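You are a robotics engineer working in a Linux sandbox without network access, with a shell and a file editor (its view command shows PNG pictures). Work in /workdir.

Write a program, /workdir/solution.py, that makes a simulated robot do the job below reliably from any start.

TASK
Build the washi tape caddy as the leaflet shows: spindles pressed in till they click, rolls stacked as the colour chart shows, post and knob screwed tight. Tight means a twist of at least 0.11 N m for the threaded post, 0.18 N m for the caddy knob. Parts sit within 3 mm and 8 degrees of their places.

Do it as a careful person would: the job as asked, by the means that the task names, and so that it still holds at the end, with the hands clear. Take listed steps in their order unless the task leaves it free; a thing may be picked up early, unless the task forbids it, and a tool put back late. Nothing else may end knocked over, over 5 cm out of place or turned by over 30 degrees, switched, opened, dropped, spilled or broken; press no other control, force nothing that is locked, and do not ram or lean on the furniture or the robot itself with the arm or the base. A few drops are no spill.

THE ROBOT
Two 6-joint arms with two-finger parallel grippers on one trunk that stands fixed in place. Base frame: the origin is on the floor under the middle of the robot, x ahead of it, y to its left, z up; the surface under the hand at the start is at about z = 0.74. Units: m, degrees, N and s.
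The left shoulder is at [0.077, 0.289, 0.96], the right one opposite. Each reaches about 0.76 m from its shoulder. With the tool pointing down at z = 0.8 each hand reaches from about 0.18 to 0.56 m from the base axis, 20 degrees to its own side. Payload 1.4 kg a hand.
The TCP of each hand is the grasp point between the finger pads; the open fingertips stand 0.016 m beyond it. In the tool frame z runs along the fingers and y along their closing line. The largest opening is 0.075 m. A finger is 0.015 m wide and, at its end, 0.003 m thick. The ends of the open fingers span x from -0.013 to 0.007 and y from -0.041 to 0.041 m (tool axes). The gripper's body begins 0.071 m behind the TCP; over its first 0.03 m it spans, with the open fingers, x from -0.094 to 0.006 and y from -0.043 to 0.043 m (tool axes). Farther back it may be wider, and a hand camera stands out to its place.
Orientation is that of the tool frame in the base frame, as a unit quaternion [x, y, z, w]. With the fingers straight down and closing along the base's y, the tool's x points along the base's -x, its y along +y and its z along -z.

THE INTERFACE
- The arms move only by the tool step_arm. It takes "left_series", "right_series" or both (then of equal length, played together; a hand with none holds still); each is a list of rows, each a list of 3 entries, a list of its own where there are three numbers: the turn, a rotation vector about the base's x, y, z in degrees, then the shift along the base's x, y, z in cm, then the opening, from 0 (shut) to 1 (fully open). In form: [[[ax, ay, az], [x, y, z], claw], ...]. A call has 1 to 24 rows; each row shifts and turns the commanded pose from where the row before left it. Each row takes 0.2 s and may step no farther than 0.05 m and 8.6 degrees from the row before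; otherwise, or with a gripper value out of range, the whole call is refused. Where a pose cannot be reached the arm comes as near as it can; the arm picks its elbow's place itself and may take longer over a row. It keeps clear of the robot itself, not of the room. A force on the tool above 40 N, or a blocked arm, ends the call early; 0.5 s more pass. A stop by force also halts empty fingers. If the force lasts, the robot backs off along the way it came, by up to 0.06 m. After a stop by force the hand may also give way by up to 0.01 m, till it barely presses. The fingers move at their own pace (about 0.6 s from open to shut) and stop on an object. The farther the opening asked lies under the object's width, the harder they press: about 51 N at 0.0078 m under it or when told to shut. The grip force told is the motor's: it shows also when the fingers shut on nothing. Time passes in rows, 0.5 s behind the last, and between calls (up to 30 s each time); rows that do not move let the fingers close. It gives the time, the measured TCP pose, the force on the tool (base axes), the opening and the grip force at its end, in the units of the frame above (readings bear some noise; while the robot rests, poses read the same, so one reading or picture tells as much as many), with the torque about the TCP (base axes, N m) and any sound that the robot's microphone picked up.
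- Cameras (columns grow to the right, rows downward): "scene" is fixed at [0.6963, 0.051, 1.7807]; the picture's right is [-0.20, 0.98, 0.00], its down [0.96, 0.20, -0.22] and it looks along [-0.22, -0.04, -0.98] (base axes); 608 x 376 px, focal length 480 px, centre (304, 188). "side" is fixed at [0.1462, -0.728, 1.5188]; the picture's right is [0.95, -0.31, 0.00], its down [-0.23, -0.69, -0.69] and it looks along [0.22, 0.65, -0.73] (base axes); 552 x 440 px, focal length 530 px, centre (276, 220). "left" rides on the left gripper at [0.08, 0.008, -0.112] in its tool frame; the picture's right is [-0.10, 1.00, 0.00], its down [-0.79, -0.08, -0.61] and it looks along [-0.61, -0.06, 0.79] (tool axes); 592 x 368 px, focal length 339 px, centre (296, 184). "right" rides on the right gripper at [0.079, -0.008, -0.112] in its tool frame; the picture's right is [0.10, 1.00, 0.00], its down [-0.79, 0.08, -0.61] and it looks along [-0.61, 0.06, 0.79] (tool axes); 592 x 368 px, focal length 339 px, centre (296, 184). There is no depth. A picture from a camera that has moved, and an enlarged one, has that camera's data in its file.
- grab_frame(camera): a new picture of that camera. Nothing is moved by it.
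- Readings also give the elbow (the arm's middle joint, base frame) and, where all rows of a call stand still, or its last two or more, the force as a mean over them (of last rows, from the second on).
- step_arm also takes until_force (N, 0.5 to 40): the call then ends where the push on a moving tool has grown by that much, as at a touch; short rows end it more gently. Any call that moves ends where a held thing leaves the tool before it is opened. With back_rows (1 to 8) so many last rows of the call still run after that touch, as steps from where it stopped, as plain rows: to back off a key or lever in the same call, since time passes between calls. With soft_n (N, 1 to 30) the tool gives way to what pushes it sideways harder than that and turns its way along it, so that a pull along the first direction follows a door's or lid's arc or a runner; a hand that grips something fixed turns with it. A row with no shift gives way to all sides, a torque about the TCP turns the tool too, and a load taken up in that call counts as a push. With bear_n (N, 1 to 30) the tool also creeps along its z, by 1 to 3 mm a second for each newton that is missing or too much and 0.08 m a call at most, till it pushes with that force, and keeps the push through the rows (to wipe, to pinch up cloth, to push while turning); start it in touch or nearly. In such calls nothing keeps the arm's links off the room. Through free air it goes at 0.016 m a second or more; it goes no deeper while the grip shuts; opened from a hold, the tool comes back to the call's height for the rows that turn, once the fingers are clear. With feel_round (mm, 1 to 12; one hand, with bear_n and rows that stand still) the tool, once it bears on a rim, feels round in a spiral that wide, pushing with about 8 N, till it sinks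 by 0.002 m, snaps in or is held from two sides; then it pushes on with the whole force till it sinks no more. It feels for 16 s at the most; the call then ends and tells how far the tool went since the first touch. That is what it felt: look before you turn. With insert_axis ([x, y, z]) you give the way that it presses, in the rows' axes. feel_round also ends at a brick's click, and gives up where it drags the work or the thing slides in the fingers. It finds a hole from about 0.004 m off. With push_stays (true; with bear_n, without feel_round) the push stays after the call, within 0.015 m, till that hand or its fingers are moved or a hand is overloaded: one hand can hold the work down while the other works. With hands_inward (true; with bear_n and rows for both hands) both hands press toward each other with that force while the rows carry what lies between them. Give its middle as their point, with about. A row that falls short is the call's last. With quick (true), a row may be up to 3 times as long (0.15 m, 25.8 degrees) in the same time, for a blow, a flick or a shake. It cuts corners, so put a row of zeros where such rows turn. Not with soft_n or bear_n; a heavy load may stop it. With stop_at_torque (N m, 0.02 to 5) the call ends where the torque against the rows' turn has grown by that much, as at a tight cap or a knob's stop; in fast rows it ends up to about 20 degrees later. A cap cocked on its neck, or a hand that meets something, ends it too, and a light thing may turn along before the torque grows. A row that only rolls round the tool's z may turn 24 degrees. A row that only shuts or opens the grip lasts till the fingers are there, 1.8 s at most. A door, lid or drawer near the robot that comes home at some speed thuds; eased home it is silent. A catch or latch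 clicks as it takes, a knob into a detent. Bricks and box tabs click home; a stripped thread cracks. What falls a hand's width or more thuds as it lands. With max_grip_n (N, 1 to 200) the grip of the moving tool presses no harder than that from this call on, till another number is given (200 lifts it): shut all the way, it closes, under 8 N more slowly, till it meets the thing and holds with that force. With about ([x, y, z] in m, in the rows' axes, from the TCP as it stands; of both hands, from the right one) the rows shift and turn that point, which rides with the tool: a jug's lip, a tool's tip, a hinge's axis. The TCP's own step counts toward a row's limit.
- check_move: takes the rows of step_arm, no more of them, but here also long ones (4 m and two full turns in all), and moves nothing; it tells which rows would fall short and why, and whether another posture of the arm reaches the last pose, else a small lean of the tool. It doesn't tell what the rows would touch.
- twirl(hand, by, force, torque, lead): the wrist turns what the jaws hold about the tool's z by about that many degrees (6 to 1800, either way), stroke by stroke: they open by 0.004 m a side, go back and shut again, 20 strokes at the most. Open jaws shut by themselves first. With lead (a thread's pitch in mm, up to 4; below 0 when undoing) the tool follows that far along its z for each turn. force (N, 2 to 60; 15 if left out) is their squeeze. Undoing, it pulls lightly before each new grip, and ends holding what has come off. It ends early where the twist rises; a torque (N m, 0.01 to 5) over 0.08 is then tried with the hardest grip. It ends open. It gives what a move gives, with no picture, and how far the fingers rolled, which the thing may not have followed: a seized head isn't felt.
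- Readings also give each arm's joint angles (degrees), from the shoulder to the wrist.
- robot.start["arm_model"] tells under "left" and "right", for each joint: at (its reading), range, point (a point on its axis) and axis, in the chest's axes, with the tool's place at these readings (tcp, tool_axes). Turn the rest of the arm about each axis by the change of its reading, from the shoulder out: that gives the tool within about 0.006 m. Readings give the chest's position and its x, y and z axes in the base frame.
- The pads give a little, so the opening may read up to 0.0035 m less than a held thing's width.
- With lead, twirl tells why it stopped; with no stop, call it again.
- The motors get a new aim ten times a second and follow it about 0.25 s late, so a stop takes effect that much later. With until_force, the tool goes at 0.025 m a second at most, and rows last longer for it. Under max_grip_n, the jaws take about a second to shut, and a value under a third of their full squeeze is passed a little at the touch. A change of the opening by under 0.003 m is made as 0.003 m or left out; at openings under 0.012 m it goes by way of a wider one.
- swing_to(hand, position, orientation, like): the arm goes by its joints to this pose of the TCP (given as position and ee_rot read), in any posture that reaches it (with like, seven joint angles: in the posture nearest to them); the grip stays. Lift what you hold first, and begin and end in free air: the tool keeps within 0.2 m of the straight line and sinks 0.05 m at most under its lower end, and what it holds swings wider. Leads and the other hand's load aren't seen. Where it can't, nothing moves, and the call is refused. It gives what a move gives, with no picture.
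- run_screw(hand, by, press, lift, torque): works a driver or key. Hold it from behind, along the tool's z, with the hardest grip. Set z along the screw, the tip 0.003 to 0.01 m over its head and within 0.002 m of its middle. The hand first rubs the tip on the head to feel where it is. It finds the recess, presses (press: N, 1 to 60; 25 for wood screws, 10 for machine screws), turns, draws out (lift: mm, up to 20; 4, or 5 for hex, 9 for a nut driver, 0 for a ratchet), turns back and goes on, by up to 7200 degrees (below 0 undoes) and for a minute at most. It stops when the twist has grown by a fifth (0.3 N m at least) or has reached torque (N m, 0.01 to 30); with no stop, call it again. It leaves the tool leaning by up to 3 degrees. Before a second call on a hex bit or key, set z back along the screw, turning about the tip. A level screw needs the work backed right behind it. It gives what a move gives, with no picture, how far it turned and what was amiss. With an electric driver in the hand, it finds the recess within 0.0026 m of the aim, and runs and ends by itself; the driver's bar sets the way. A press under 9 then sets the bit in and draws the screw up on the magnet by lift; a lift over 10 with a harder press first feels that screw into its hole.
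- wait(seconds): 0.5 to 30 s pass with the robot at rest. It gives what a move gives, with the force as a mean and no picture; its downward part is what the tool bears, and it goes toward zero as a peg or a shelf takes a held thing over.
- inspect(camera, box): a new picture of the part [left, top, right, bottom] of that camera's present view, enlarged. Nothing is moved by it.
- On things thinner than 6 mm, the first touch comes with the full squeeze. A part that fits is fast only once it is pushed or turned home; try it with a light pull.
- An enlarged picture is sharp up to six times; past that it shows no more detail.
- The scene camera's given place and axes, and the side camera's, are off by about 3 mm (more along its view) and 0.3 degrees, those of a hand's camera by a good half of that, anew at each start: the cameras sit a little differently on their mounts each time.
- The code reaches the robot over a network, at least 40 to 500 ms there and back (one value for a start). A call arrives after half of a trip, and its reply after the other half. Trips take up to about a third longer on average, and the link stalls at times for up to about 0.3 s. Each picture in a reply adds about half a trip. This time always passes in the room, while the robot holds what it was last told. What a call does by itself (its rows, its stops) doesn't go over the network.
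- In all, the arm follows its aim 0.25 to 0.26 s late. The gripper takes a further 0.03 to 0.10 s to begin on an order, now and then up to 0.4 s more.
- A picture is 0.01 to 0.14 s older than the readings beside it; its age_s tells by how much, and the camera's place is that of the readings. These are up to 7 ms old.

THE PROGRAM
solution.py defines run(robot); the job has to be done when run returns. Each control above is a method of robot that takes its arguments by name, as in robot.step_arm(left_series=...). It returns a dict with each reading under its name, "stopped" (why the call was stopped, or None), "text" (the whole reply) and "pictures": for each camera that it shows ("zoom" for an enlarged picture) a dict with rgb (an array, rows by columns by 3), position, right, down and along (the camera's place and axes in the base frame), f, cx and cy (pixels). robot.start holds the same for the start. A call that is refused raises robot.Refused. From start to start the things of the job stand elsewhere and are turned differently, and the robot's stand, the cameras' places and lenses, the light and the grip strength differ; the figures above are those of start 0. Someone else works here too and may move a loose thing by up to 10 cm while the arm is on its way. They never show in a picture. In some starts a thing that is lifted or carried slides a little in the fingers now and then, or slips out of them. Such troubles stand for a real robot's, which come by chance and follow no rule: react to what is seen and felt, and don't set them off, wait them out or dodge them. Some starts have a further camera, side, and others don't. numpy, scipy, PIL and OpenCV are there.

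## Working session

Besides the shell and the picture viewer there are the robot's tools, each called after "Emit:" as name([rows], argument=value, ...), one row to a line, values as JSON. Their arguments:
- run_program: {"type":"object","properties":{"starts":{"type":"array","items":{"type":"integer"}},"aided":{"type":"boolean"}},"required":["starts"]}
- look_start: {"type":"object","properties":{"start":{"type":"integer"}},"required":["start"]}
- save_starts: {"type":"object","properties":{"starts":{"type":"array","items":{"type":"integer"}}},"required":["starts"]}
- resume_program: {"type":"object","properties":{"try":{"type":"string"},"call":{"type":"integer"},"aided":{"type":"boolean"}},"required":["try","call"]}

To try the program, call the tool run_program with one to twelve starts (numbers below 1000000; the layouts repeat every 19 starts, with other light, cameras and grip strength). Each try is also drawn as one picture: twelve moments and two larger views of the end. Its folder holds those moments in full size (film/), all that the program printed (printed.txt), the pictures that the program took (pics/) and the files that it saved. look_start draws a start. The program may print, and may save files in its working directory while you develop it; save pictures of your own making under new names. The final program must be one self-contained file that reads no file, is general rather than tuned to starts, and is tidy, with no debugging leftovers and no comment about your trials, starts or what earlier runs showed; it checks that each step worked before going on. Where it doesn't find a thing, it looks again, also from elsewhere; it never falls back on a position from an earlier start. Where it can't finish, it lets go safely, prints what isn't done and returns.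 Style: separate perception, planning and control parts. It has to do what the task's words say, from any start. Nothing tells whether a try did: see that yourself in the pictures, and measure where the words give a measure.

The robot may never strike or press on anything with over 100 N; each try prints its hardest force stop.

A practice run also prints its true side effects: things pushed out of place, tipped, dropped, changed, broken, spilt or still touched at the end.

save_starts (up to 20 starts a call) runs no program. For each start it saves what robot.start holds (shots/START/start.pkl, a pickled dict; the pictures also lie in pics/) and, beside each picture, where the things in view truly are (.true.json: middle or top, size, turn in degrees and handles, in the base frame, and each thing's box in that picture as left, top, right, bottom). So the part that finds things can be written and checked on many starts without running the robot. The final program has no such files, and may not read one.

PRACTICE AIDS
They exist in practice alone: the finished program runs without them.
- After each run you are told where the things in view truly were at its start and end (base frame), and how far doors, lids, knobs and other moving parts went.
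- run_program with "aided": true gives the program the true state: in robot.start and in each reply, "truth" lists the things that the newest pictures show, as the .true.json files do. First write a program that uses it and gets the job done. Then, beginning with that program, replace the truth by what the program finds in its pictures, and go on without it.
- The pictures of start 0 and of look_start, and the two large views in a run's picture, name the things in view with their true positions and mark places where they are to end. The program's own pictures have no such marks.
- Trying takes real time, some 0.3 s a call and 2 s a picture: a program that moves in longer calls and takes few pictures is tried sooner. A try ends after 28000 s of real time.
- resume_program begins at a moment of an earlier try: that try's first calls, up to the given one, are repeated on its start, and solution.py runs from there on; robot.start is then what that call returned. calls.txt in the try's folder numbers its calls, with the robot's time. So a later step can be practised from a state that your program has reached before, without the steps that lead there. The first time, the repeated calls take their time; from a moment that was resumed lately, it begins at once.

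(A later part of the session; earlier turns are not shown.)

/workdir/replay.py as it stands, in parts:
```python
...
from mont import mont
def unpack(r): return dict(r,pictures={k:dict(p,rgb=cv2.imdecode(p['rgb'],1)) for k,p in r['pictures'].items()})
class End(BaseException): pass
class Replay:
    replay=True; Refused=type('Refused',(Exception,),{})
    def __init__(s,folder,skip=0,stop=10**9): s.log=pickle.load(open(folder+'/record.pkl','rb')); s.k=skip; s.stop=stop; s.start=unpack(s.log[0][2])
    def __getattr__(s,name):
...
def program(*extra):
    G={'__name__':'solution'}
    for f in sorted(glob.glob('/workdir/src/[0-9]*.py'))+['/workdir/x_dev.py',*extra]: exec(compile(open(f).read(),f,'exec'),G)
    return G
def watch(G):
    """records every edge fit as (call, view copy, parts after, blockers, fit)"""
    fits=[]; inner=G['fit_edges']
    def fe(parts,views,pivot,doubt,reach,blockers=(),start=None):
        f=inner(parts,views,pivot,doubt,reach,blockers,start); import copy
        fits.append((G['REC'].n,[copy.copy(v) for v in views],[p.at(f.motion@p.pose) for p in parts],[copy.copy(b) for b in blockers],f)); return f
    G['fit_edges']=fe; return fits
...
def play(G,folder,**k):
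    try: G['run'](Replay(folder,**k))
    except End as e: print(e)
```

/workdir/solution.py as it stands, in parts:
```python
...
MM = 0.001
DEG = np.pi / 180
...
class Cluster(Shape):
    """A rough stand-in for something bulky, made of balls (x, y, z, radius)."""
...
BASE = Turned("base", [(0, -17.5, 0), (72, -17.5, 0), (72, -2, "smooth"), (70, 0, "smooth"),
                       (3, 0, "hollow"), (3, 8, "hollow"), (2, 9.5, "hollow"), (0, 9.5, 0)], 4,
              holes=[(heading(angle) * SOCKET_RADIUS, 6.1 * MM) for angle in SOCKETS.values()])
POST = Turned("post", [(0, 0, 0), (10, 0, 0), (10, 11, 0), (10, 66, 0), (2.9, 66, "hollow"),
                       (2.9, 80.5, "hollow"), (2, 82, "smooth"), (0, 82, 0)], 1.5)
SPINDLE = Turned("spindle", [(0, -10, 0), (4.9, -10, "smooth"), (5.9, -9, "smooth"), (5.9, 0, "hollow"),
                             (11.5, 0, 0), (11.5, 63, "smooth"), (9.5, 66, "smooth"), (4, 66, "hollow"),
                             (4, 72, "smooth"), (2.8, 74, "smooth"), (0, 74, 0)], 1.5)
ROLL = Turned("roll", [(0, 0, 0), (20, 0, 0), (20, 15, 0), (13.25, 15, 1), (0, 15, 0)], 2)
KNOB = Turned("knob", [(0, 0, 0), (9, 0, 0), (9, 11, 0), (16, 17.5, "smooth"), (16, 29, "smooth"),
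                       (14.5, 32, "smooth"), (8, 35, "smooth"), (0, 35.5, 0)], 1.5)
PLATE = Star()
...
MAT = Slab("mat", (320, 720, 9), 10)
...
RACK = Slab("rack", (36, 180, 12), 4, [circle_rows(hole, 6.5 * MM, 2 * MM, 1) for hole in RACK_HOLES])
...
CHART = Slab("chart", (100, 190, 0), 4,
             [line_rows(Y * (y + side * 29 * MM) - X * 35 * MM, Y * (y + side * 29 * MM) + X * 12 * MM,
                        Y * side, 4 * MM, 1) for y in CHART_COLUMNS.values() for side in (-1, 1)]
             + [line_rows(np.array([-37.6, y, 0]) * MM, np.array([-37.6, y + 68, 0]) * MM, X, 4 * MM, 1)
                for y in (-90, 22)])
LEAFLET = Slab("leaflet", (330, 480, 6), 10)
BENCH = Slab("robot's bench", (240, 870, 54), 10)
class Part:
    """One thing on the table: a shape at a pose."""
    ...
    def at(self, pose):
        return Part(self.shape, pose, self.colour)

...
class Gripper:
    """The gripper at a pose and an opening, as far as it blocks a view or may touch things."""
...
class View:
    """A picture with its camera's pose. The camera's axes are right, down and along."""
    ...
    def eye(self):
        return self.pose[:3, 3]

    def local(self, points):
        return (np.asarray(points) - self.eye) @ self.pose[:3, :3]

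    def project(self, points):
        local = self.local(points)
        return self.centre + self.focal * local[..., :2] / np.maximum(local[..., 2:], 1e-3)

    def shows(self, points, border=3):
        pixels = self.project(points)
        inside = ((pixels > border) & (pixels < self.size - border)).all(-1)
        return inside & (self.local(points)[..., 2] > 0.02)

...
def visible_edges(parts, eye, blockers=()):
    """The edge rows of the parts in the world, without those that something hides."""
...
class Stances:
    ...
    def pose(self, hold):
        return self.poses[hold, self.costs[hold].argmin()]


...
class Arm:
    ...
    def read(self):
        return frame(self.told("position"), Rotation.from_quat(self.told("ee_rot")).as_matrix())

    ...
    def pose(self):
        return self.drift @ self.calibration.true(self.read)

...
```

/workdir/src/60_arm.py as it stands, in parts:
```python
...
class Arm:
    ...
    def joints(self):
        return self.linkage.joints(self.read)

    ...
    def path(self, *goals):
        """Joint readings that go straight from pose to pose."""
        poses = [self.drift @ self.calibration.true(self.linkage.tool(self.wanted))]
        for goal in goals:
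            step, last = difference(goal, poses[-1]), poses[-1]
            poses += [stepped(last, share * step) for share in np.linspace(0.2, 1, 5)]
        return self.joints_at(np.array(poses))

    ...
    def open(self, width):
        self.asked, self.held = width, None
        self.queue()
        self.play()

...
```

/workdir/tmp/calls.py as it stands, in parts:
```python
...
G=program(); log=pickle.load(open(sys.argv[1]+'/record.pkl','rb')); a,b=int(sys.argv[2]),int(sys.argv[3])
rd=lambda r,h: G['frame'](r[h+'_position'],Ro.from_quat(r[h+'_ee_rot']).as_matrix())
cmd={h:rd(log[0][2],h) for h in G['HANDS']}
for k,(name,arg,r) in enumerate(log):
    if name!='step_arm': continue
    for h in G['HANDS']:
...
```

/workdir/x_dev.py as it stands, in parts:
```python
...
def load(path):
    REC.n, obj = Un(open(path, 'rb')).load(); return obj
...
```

View /workdir/runs/013_start4/film.png

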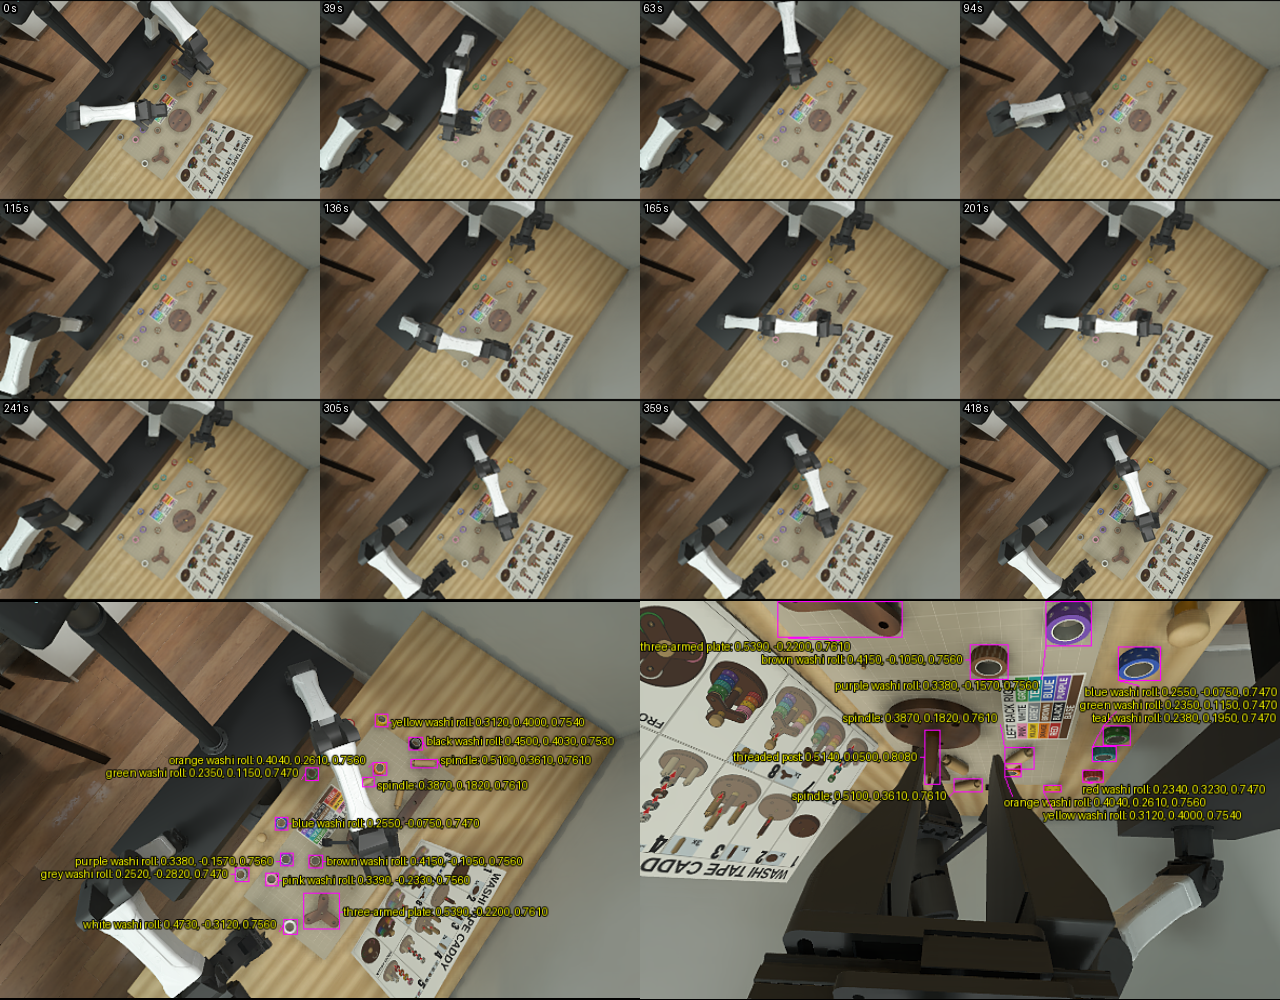

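```bash
cd /workdir && cat mont.py; ls runs/013_start4/film runs/013_start4 | head -40; cat > tmp/pics.py <<'EOF'
import sys; sys.path.insert(0,'/workdir')
from replay import *
log=pickle.load(open(sys.argv[1]+'/record.pkl','rb')); ims=[]
for k in map(int,sys.argv[2:]):
    r=unpack(log[k][2]); im=list(r['pictures'].values())[0]['rgb'].copy(); cv2.putText(im,f'{k} {log[k][1]["camera"]}',(4,18),0,.6,(255,0,0),2); ims.append(cv2.resize(im,(592,368)))
while len(ims)%2: ims.append(ims[0]*0)
cv2.imwrite('tmp/o.png',np.vstack([np.hstack(ims[k:k+2]) for k in range(0,len(ims),2)])[...,::-1])
EOF
python tmp/pics.py runs/013_start4 77 81 85 89
```

```text
import sys
from PIL import Image
def mont(fs,out,cols=2,scale=1.0):
    ims=[Image.open(f).convert('RGB') if isinstance(f,str) else Image.fromarray(f) for f in fs]
    if scale!=1: ims=[i.resize((int(i.width*scale),int(i.height*scale)),Image.LANCZOS) for i in ims]
    W=max(i.width for i in ims);H=max(i.height for i in ims)
    rows=(len(ims)+cols-1)//cols
    m=Image.new('RGB',(W*cols,H*rows))
    for j,i in enumerate(ims): m.paste(i,((j%cols)*W,(j//cols)*H))
    m.save(out)
if __name__=='__main__':
    mont(sys.argv[4:],sys.argv[1],int(sys.argv[2]),float(sys.argv[3]))
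runs/013_start4:
calls.txt
ck_0.pkl
film
film.png
notes.txt
pics
printed.txt
record.pkl
solution.py

runs/013_start4/film:
00_0s.png
01_39s.png
02_63s.png
03_94s.png
04_115s.png
05_136s.png
06_165s.png
07_201s.png
08_241s.png
09_305s.png
10_359s.png
11_418s.png
```

View /workdir/tmp/o.png

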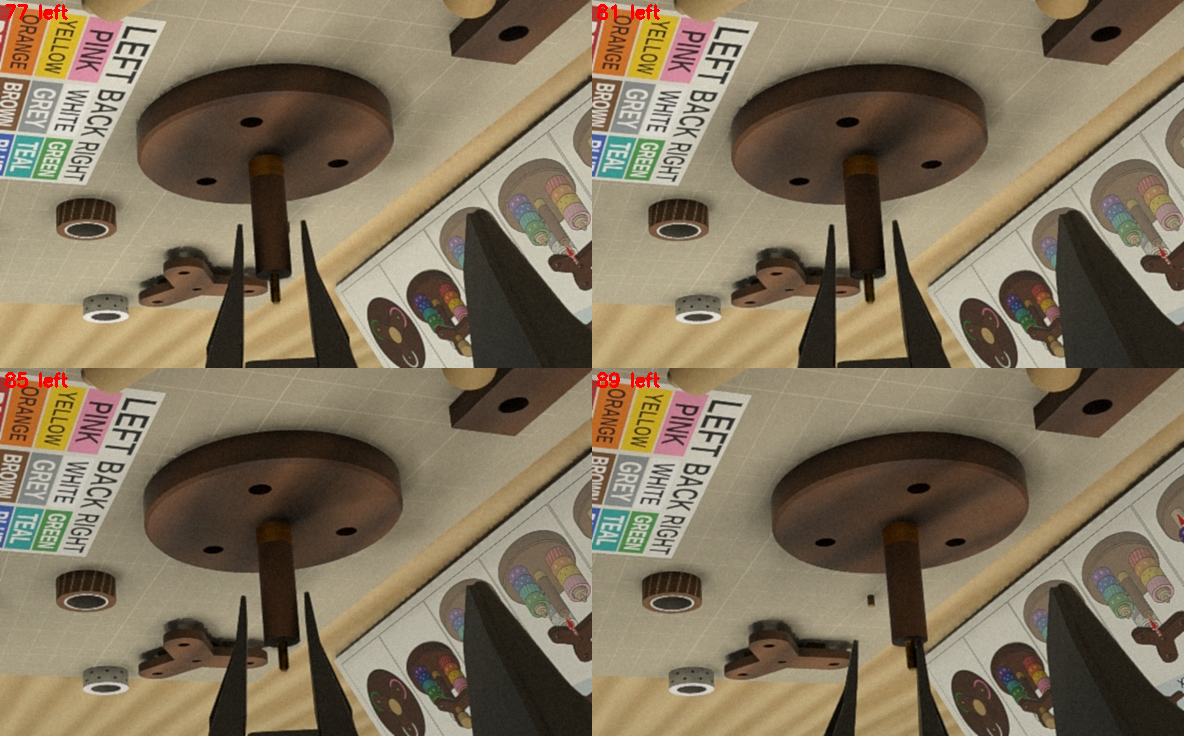

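```bash
cd /workdir && cat > tmp/rows.py <<'EOF'
import sys; sys.path.insert(0,'/workdir')
from replay import *
from scipy.spatial.transform import Rotation as Ro
np.set_printoptions(precision=1,suppress=True,linewidth=200)
G=program(); np.set_printoptions(precision=1); log=pickle.load(open(sys.argv[1]+'/record.pkl','rb')); ks=list(map(int,sys.argv[2:]))
rd=lambda r,h: G['frame'](r[h+'_position'],Ro.from_quat(r[h+'_ee_rot']).as_matrix())
cmd={h:rd(log[0][2],h) for h in G['HANDS']}; t0=0
for k,(name,arg,r) in enumerate(log):
    if name!='step_arm': t0=r.get('time',t0); continue
    for h in G['HANDS']:
        rows=arg.get(h+'_series')
        if not rows: continue
        L=G['Linkage']([.06,.3 if h=='left' else -.3,.96])
        for j,(t,d,c) in enumerate(rows):
            cmd[h]=G['stepped'](cmd[h],np.r_[np.radians(t),np.array(d)/100])
            if k in ks and j%2==1: print(k,j,G['apply'](cmd[h],[0,0,.01])*1000,np.degrees(L.joints(cmd[h])),round(c,2))
        if k in ks: print('  end',G['apply'](rd(r,h),[0,0,.01])*1000,'dt',round(r['time']-t0,2),len(rows),r['text'][:150].replace('\n',' | '))
        if r['stopped']: cmd[h]=rd(r,h)
    t0=r['time']
EOF
python tmp/rows.py runs/013_start4 75 83 87 88; sed -n 84,92p runs/013_start4/calls.txt | cut -c1-250
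```

```text
75 1 [482.6  36.5 811.7] [ 33.7  57.8  56.   50.2  26.7 -59.4] 0.0
75 3 [479.6  36.3 812.3] [ 34.5  52.6  66.4  39.1  22.7 -43.9] 0.0
75 5 [476.8  36.7 812.6] [ 35.6  48.9  73.7  30.7  16.8 -28.2] 0.0
75 7 [474.6  37.6 812.6] [ 37.1  46.8  78.   25.4   9.3 -12.5] 0.0
75 9 [473.2  39.1 812.3] [38.8 46.1 79.3 23.8  0.9  3.3] 0.0
75 11 [472.8  41.2 811.9] [40.5 47.  77.5 26.2 -7.5 19.1] 0.0
75 13 [473.1  43.8 811.4] [ 41.9  49.4  72.6  32.1 -14.7  34.8] 0.0
75 15 [474.1  46.4 810.7] [ 43.   53.3  64.8  41.  -20.3  50.3] 0.0
75 17 [475.4  49.  809.7] [ 43.7  58.8  54.1  52.3 -23.9  65.5] 0.0
75 19 [477.1  51.2 808.6] [ 44.1  67.   37.9  66.9 -25.9  80.5] 0.0
  end [488.2  50.6 819.1] dt 4.8 20 time: 169.4 | left_position: [0.3329, 0.3809, 0.9671] | left_ee_rot: [0.502, 0.795, -0.208, 0.27] | left_wrist_force: [0.1, -0.2, 0.1] | left_torque: [-0.01, 
83 1 [483.   37.8 811.7] [ 33.8  58.1  55.4  50.5  26.7 -59.3] 0.0
83 3 [479.9  37.7 812.3] [ 34.6  52.8  65.9  39.3  22.7 -43.8] 0.0
83 5 [477.2  38.  812.6] [ 35.7  49.2  73.2  30.9  16.8 -28.1] 0.0
83 7 [474.9  38.9 812.5] [ 37.2  47.   77.6  25.6   9.2 -12.4] 0.0
83 9 [473.6  40.4 812.3] [38.9 46.4 78.9 24.   0.8  3.4] 0.0
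83 11 [473.1  42.6 811.9] [40.6 47.3 77.  26.4 -7.5 19.2] 0.0
83 13 [473.5  45.1 811.3] [ 42.   49.7  72.   32.3 -14.8  34.9] 0.0
83 15 [474.4  47.8 810.6] [ 43.1  53.6  64.2  41.3 -20.3  50.4] 0.0
83 17 [475.8  50.3 809.7] [ 43.8  59.2  53.3  52.8 -23.9  65.6] 0.0
83 19 [477.5  52.6 808.6] [ 44.1  67.7  36.5  67.6 -25.9  80.6] 0.0
  end [497.2  56.9 830.6] dt 4.6 20 time: 195.8 | left_position: [0.3329, 0.3809, 0.9671] | left_ee_rot: [0.501, 0.795, -0.209, 0.271] | left_wrist_force: [-0.1, 0.9, 0.0] | left_torque: [-0.01,
87 1 [486.1  41.1 811.5] [ 33.9  59.6  52.7  51.7  26.7 -59.2] 0.0
87 3 [483.1  40.9 812.2] [ 34.7  54.   63.7  40.3  22.6 -43.7] 0.0
87 5 [480.3  41.3 812.4] [ 35.8  50.3  71.2  31.7  16.7 -28. ] 0.0
87 7 [478.1  42.2 812.4] [ 37.3  48.1  75.7  26.4   9.2 -12.3] 0.0
87 9 [476.7  43.7 812.1] [39.  47.4 77.  24.9  0.8  3.5] 0.0
87 11 [476.3  45.8 811.7] [40.6 48.4 75.1 27.2 -7.6 19.2] 0.0
87 13 [476.7  48.3 811.2] [ 42.1  50.9  70.   33.3 -14.8  34.9] 0.0
87 15 [477.6  51.  810.5] [ 43.1  54.9  61.9  42.4 -20.3  50.4] 0.0
87 17 [479.   53.6 809.5] [ 43.8  60.8  50.2  54.2 -23.9  65.7] 0.0
87 19 [480.7  55.9 808.5] [ 44.2  70.6  30.7  70.5 -25.9  80.6] 0.0
  end [501.4  63.  831.1] dt 4.6 20 time: 208.8 | left_position: [0.333, 0.3809, 0.9671] | left_ee_rot: [0.501, 0.795, -0.209, 0.271] | left_wrist_force: [0.1, -0.4, 0.3] | left_torque: [-0.01, 
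88 1 [490.4  57.8 819.7] [ 44.2  69.9  30.2  69.5 -27.6  80.8] 0.0
88 3 [490.3  57.8 820.7] [ 44.   64.   41.9  59.9 -26.8  73.2] 0.43
88 5 [490.1  57.6 822.7] [ 43.5  56.7  56.3  45.9 -23.7  58. ] 0.43
88 7 [489.8  57.1 824.5] [ 42.6  51.9  65.9  35.  -18.7  42.5] 0.43
88 9 [489.5  56.3 826. ] [ 41.4  48.7  72.4  27.1 -11.8  27. ] 0.43
88 11 [489.4  55.4 827.1] [39.8 47.  75.8 22.7 -3.5 11.4] 0.43
88 13 [489.5  54.3 827.5] [38.1 46.8 76.2 22.3  5.4 -4.2] 0.43
88 15 [489.9  53.4 827.2] [ 36.5  48.2  73.4  25.8  13.9 -19.8] 0.43
88 17 [490.5  52.7 826.3] [ 35.2  51.1  67.5  33.1  21.2 -35.4] 0.43
88 19 [491.1  52.2 825. ] [ 34.3  55.7  58.4  43.5  26.6 -51.1] 0.43
88 21 [491.8  51.9 823.4] [ 33.7  62.5  44.9  57.2  30.1 -66.8] 0.43
88 23 [492.1  51.8 822.4] [ 33.5  67.7  34.6  66.1  31.2 -74.6] 0.43
  end [504.2  60.1 850.2] dt 5.7 24 time: 214.5 | left_position: [0.333, 0.3809, 0.9671] | left_ee_rot: [0.501, 0.795, -0.209, 0.271] | left_wrist_force: [0.7, 0.4, 0.3] | left_torque: [0.03, 0.
84 201.5 s step_arm
85 201.6 s inspect
86 204.2 s step_arm
87 208.8 s step_arm
88 214.5 s step_arm
89 214.6 s inspect
90 217.0 s step_arm
91 218.4 s step_arm
92 220.6 s step_arm
```

```bash
cd /workdir && cat > tmp/dumpseek.py <<'EOF'
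"""replays a run and saves every see_held / see_seated / anchor / follow situation"""
import sys; sys.path.insert(0,'/workdir')
from replay import *
import copy
def program_of(folder):
    G={'__name__':'solution'}; exec(compile(open(folder+'/solution.py').read(),'solution','exec'),G); return G
def pack(G,b):
    if isinstance(b,G['Gripper']): return ('G',b.pose.copy(),b.opening)
    if isinstance(b.shape,G['Cluster']): return ('C',np.c_[b.shape.centres[:,0],b.shape.radii],b.pose.copy())
    return ('P',b.shape.name,b.pose.copy(),b.colour)
def packv(v): return (cv2.imencode('.png',np.ascontiguousarray(v.rgb))[1],v.focal,v.centre,v.pose.copy())
if __name__=='__main__':
  for folder in sys.argv[1:]:
    G=program_of(folder); out=[]; inner=G['seek_edges']
    def se(parts,views,pivot,doubt,grain,blockers,shifts,turns=(np.eye(4),),*a,**k):
        f=inner(parts,views,pivot,doubt,grain,blockers,shifts,turns,*a,**k); fr=sys._getframe(1); who=fr.f_code.co_name
        if who in ('see_held','see_seated'):
            arm=fr.f_locals.get('arm')
            out.append(dict(n=G['REC'].n,who=who,parts=[pack(G,p) for p in parts],views=[packv(v) for v in views],pivot=pivot,doubt=doubt,grain=grain,blockers=[pack(G,b) for b in blockers],shifts=shifts,turns=turns,fit=(f.motion,f.support,f.seen),tool=arm.pose if arm else None))
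        return f
    G['seek_edges']=se; G['which']=lambda r:-1
    play(G,folder); pickle.dump(out,open('tmp/seek_'+folder.split('/')[-1]+'.pkl','wb')); print(folder,len(out))
EOF
cat > tmp/seeklib.py <<'EOF'
import sys; sys.path.insert(0,'/workdir')
from devlib import *
SH2={s.name:s for s in (MAT,CHART,BASE,RACK,PLATE,ROLL,POST,SPINDLE,KNOB,BENCH,LEAFLET)}
UN=np.r_[[DEG]*3,[MM]*3]
def unp(b):
    if b[0]=='G': return Gripper(b[1],b[2])
    if b[0]=='C': return Part(Cluster(b[1]),b[2])
    return Part(SH2[b[1]],b[2],b[3])
def unv(v): return View(dict(rgb=cv2.imdecode(v[0],1),f=v[1],cx=v[2][0],cy=v[2][1]),v[3])
def cases(name):
    for c in pickle.load(open(f'/workdir/tmp/seek_{name}.pkl','rb')):
        yield dict(c,parts=[unp(p) for p in c['parts']],views=[unv(v) for v in c['views']],blockers=[unp(b) for b in c['blockers']],name=name)
def crop(view,parts,blockers,label='',r=.06,n=380,extra=()):
    c=parts[0].middle; s=n/2/(r*view.focal/view.local(c)[2]); u=view.project(c)
    M=np.array([[s,0,n/2-s*u[0]+(s-1)/2],[0,s,n/2-s*u[1]+(s-1)/2]]); im=cv2.warpAffine(view.rgb,M,(n,n),flags=cv2.INTER_CUBIC)
    w=View(dict(rgb=im,f=view.focal*s,cx=n/2-s*(u[0]-view.centre[0]),cy=n/2-s*(u[1]-view.centre[1])),view.pose); im=im.copy()
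    for ps,col in ((parts,(0,255,255)),(extra,(255,0,255))):
        if len(ps):
            rows=visible_edges(ps,w.eye,blockers); rows=rows[w.shows(rows[:,:3])&view.shows(rows[:,:3])]
            for p in w.project(rows[:,:3]): cv2.circle(im,(int(p[0]),int(p[1])),1,col,-1)
    cv2.putText(im,label,(4,16),0,.5,(255,0,0),2); return im
def sheet(ims,cols=4):
    while len(ims)%cols: ims.append(ims[0]*0)
    cv2.imwrite('/workdir/tmp/o.png',np.vstack([np.hstack(ims[k:k+cols]) for k in range(0,len(ims),cols)])[...,::-1])
EOF
(python tmp/dumpseek.py runs/013_start5 > tmp/d1.txt 2>&1 & python tmp/dumpseek.py runs/013_start3 runs/013_start0 runs/013_start7 runs/013_start4 > tmp/d2.txt 2>&1; wait); cat tmp/d1.txt tmp/d2.txt | cut -c1-200
cat > tmp/v1.py <<'EOF'
from seeklib import *
ims=[]
for name,ns in (('013_start3',(156,181,190)),('013_start5',(387,437,200))):
    for c in cases(name):
        if c['n'] in ns:
            for v in c['views']: ims.append(crop(v,c['parts'],c['blockers'],f"{name[-1]} {c['n']} {c['fit'][1]:.2f}",extra=[p.at(c['fit'][0]@p.pose) for p in c['parts']]))
sheet(ims)
EOF
cd tmp && python v1.py
```

```text
left 1 t 1081.4 ['[266] MISHAP the white roll is not where it was', '[314] MISHAP the red roll is not seen to be home', '[387] MISHAP the purple roll is not seen in the hand', '[437] MISHAP the blue r
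calls 583 cpu 218
runs/013_start5 92
left 16 t 461.8 ['[156] MISHAP the back spindle is not seen to be home', '[190] MISHAP the spindle is not seen in the hand', '[231] MISHAP the spindle is not seen in the hand', "[232] MISHAP the spind
calls 233 cpu 78
runs/013_start3 29
left 18 t 307.6 ['[91] MISHAP the right arm is too short', '[125] MISHAP the right arm is too short', '[125] MISHAP the right arm is too short', '[125] MISHAP the right arm is too short', '[125] MISHA
calls 125 cpu 124
runs/013_start0 17
left 18 t 222.5 ['[97] MISHAP the left arm is too short', '[97] MISHAP the left arm is too short', '[97] MISHAP the left arm is too short', '[97] MISHAP the left arm is too short', '[97] MISHAP the le
calls 97 cpu 165
runs/013_start7 11
left 18 t 352.6 ['[90] MISHAP the fingers did not close on the post']
calls 140 cpu 211
diverged at 140: inspect vs step_arm
runs/013_start4 17
```

View /workdir/tmp/o.png

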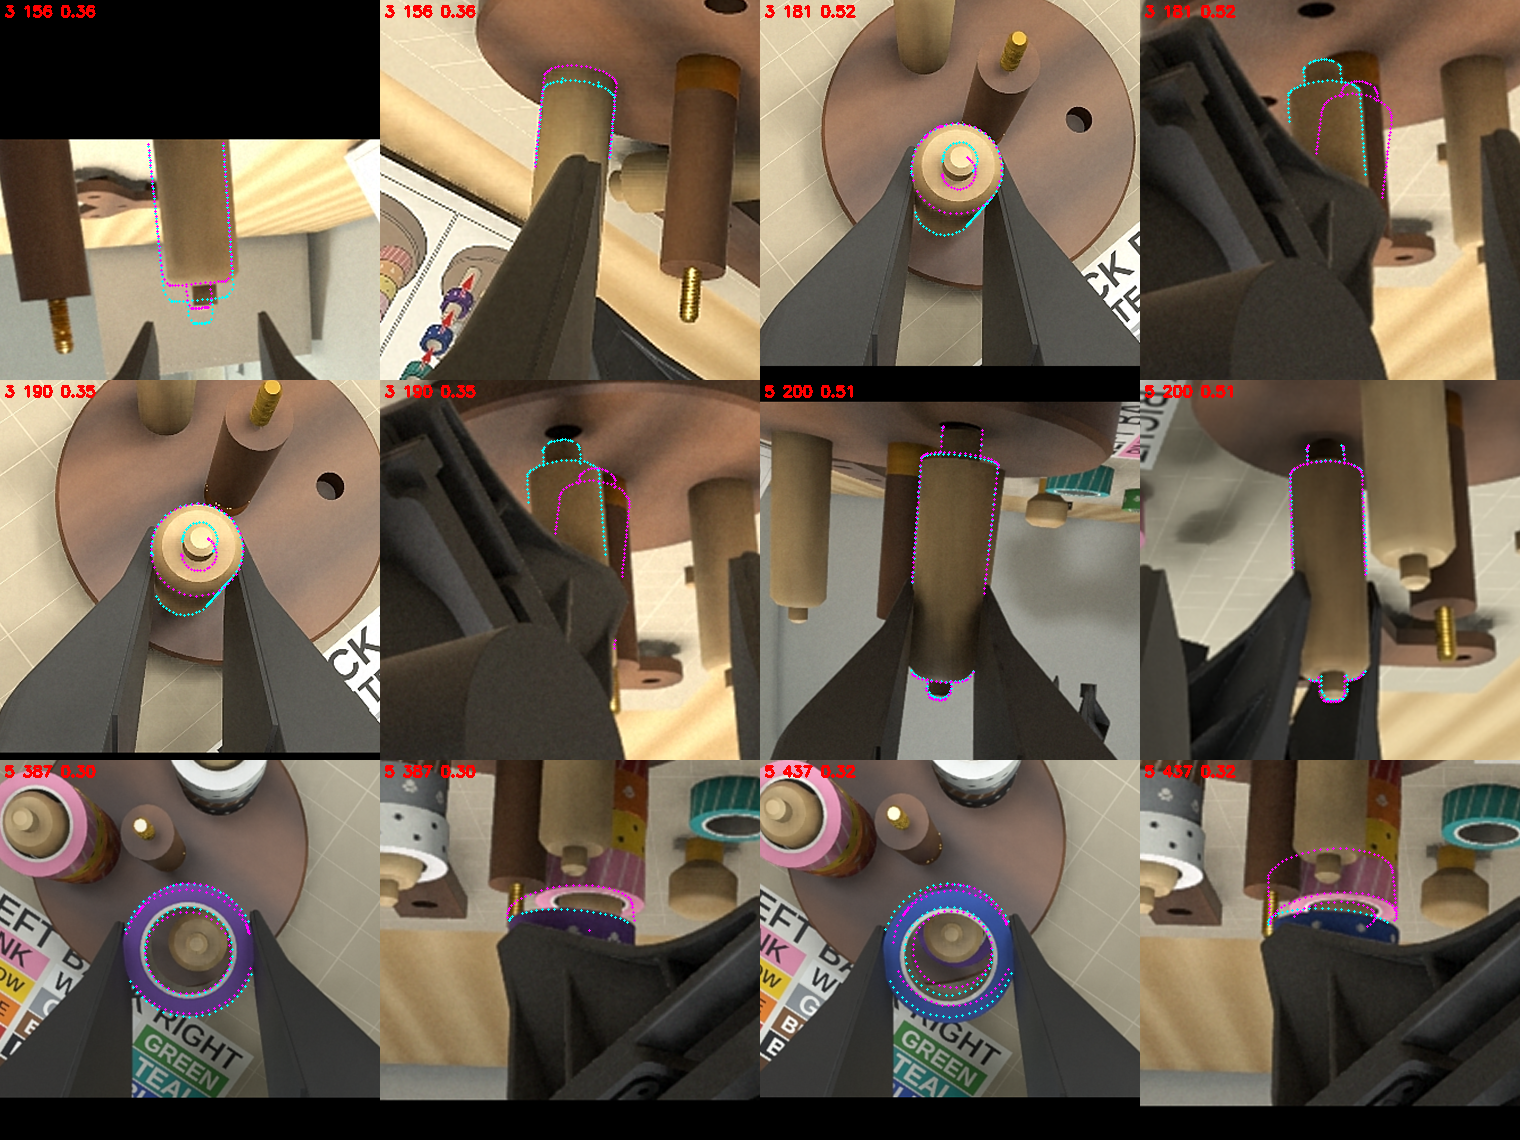

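```bash
cd /workdir && ls && wc -l src/*.py x_*.py && cat build.sh
```

```text
build.sh
calib1.py
calib2.py
calib3.py
calib4.py
dev.py
devlib.py
e2.py
e3.py
e4.py
lib0.py
meas.py
measure2.py
mock.py
mont.py
pics
replay.py
runs
shots
solution.py
src
start0
t_cal.py
t_cal2.py
t_cal3.py
t_fing.py
t_plan.py
t_show.py
t_spot.py
t_spot2.py
t_within.py
tmp
x_1.py
x_2.py
x_3.py
x_collect.py
x_dev.py
x_lib.py
    24 src/10_head.py
   459 src/20_geometry.py
    87 src/25_linkage.py
   276 src/30_fit.py
   110 src/35_spot.py
   250 src/40_survey.py
   104 src/45_calibrate.py
   357 src/50_plan.py
   199 src/60_arm.py
   439 src/70_work.py
   137 src/80_job.py
    25 x_1.py
    20 x_2.py
    36 x_3.py
    51 x_collect.py
    49 x_dev.py
    23 x_lib.py
  2646 total
#!/bin/bash
cd /workdir; if [ $# -gt 0 ]; then cat src/[0-9]*.py x_dev.py "$@" > solution.py; else cat src/[0-9]*.py > solution.py; fi
```

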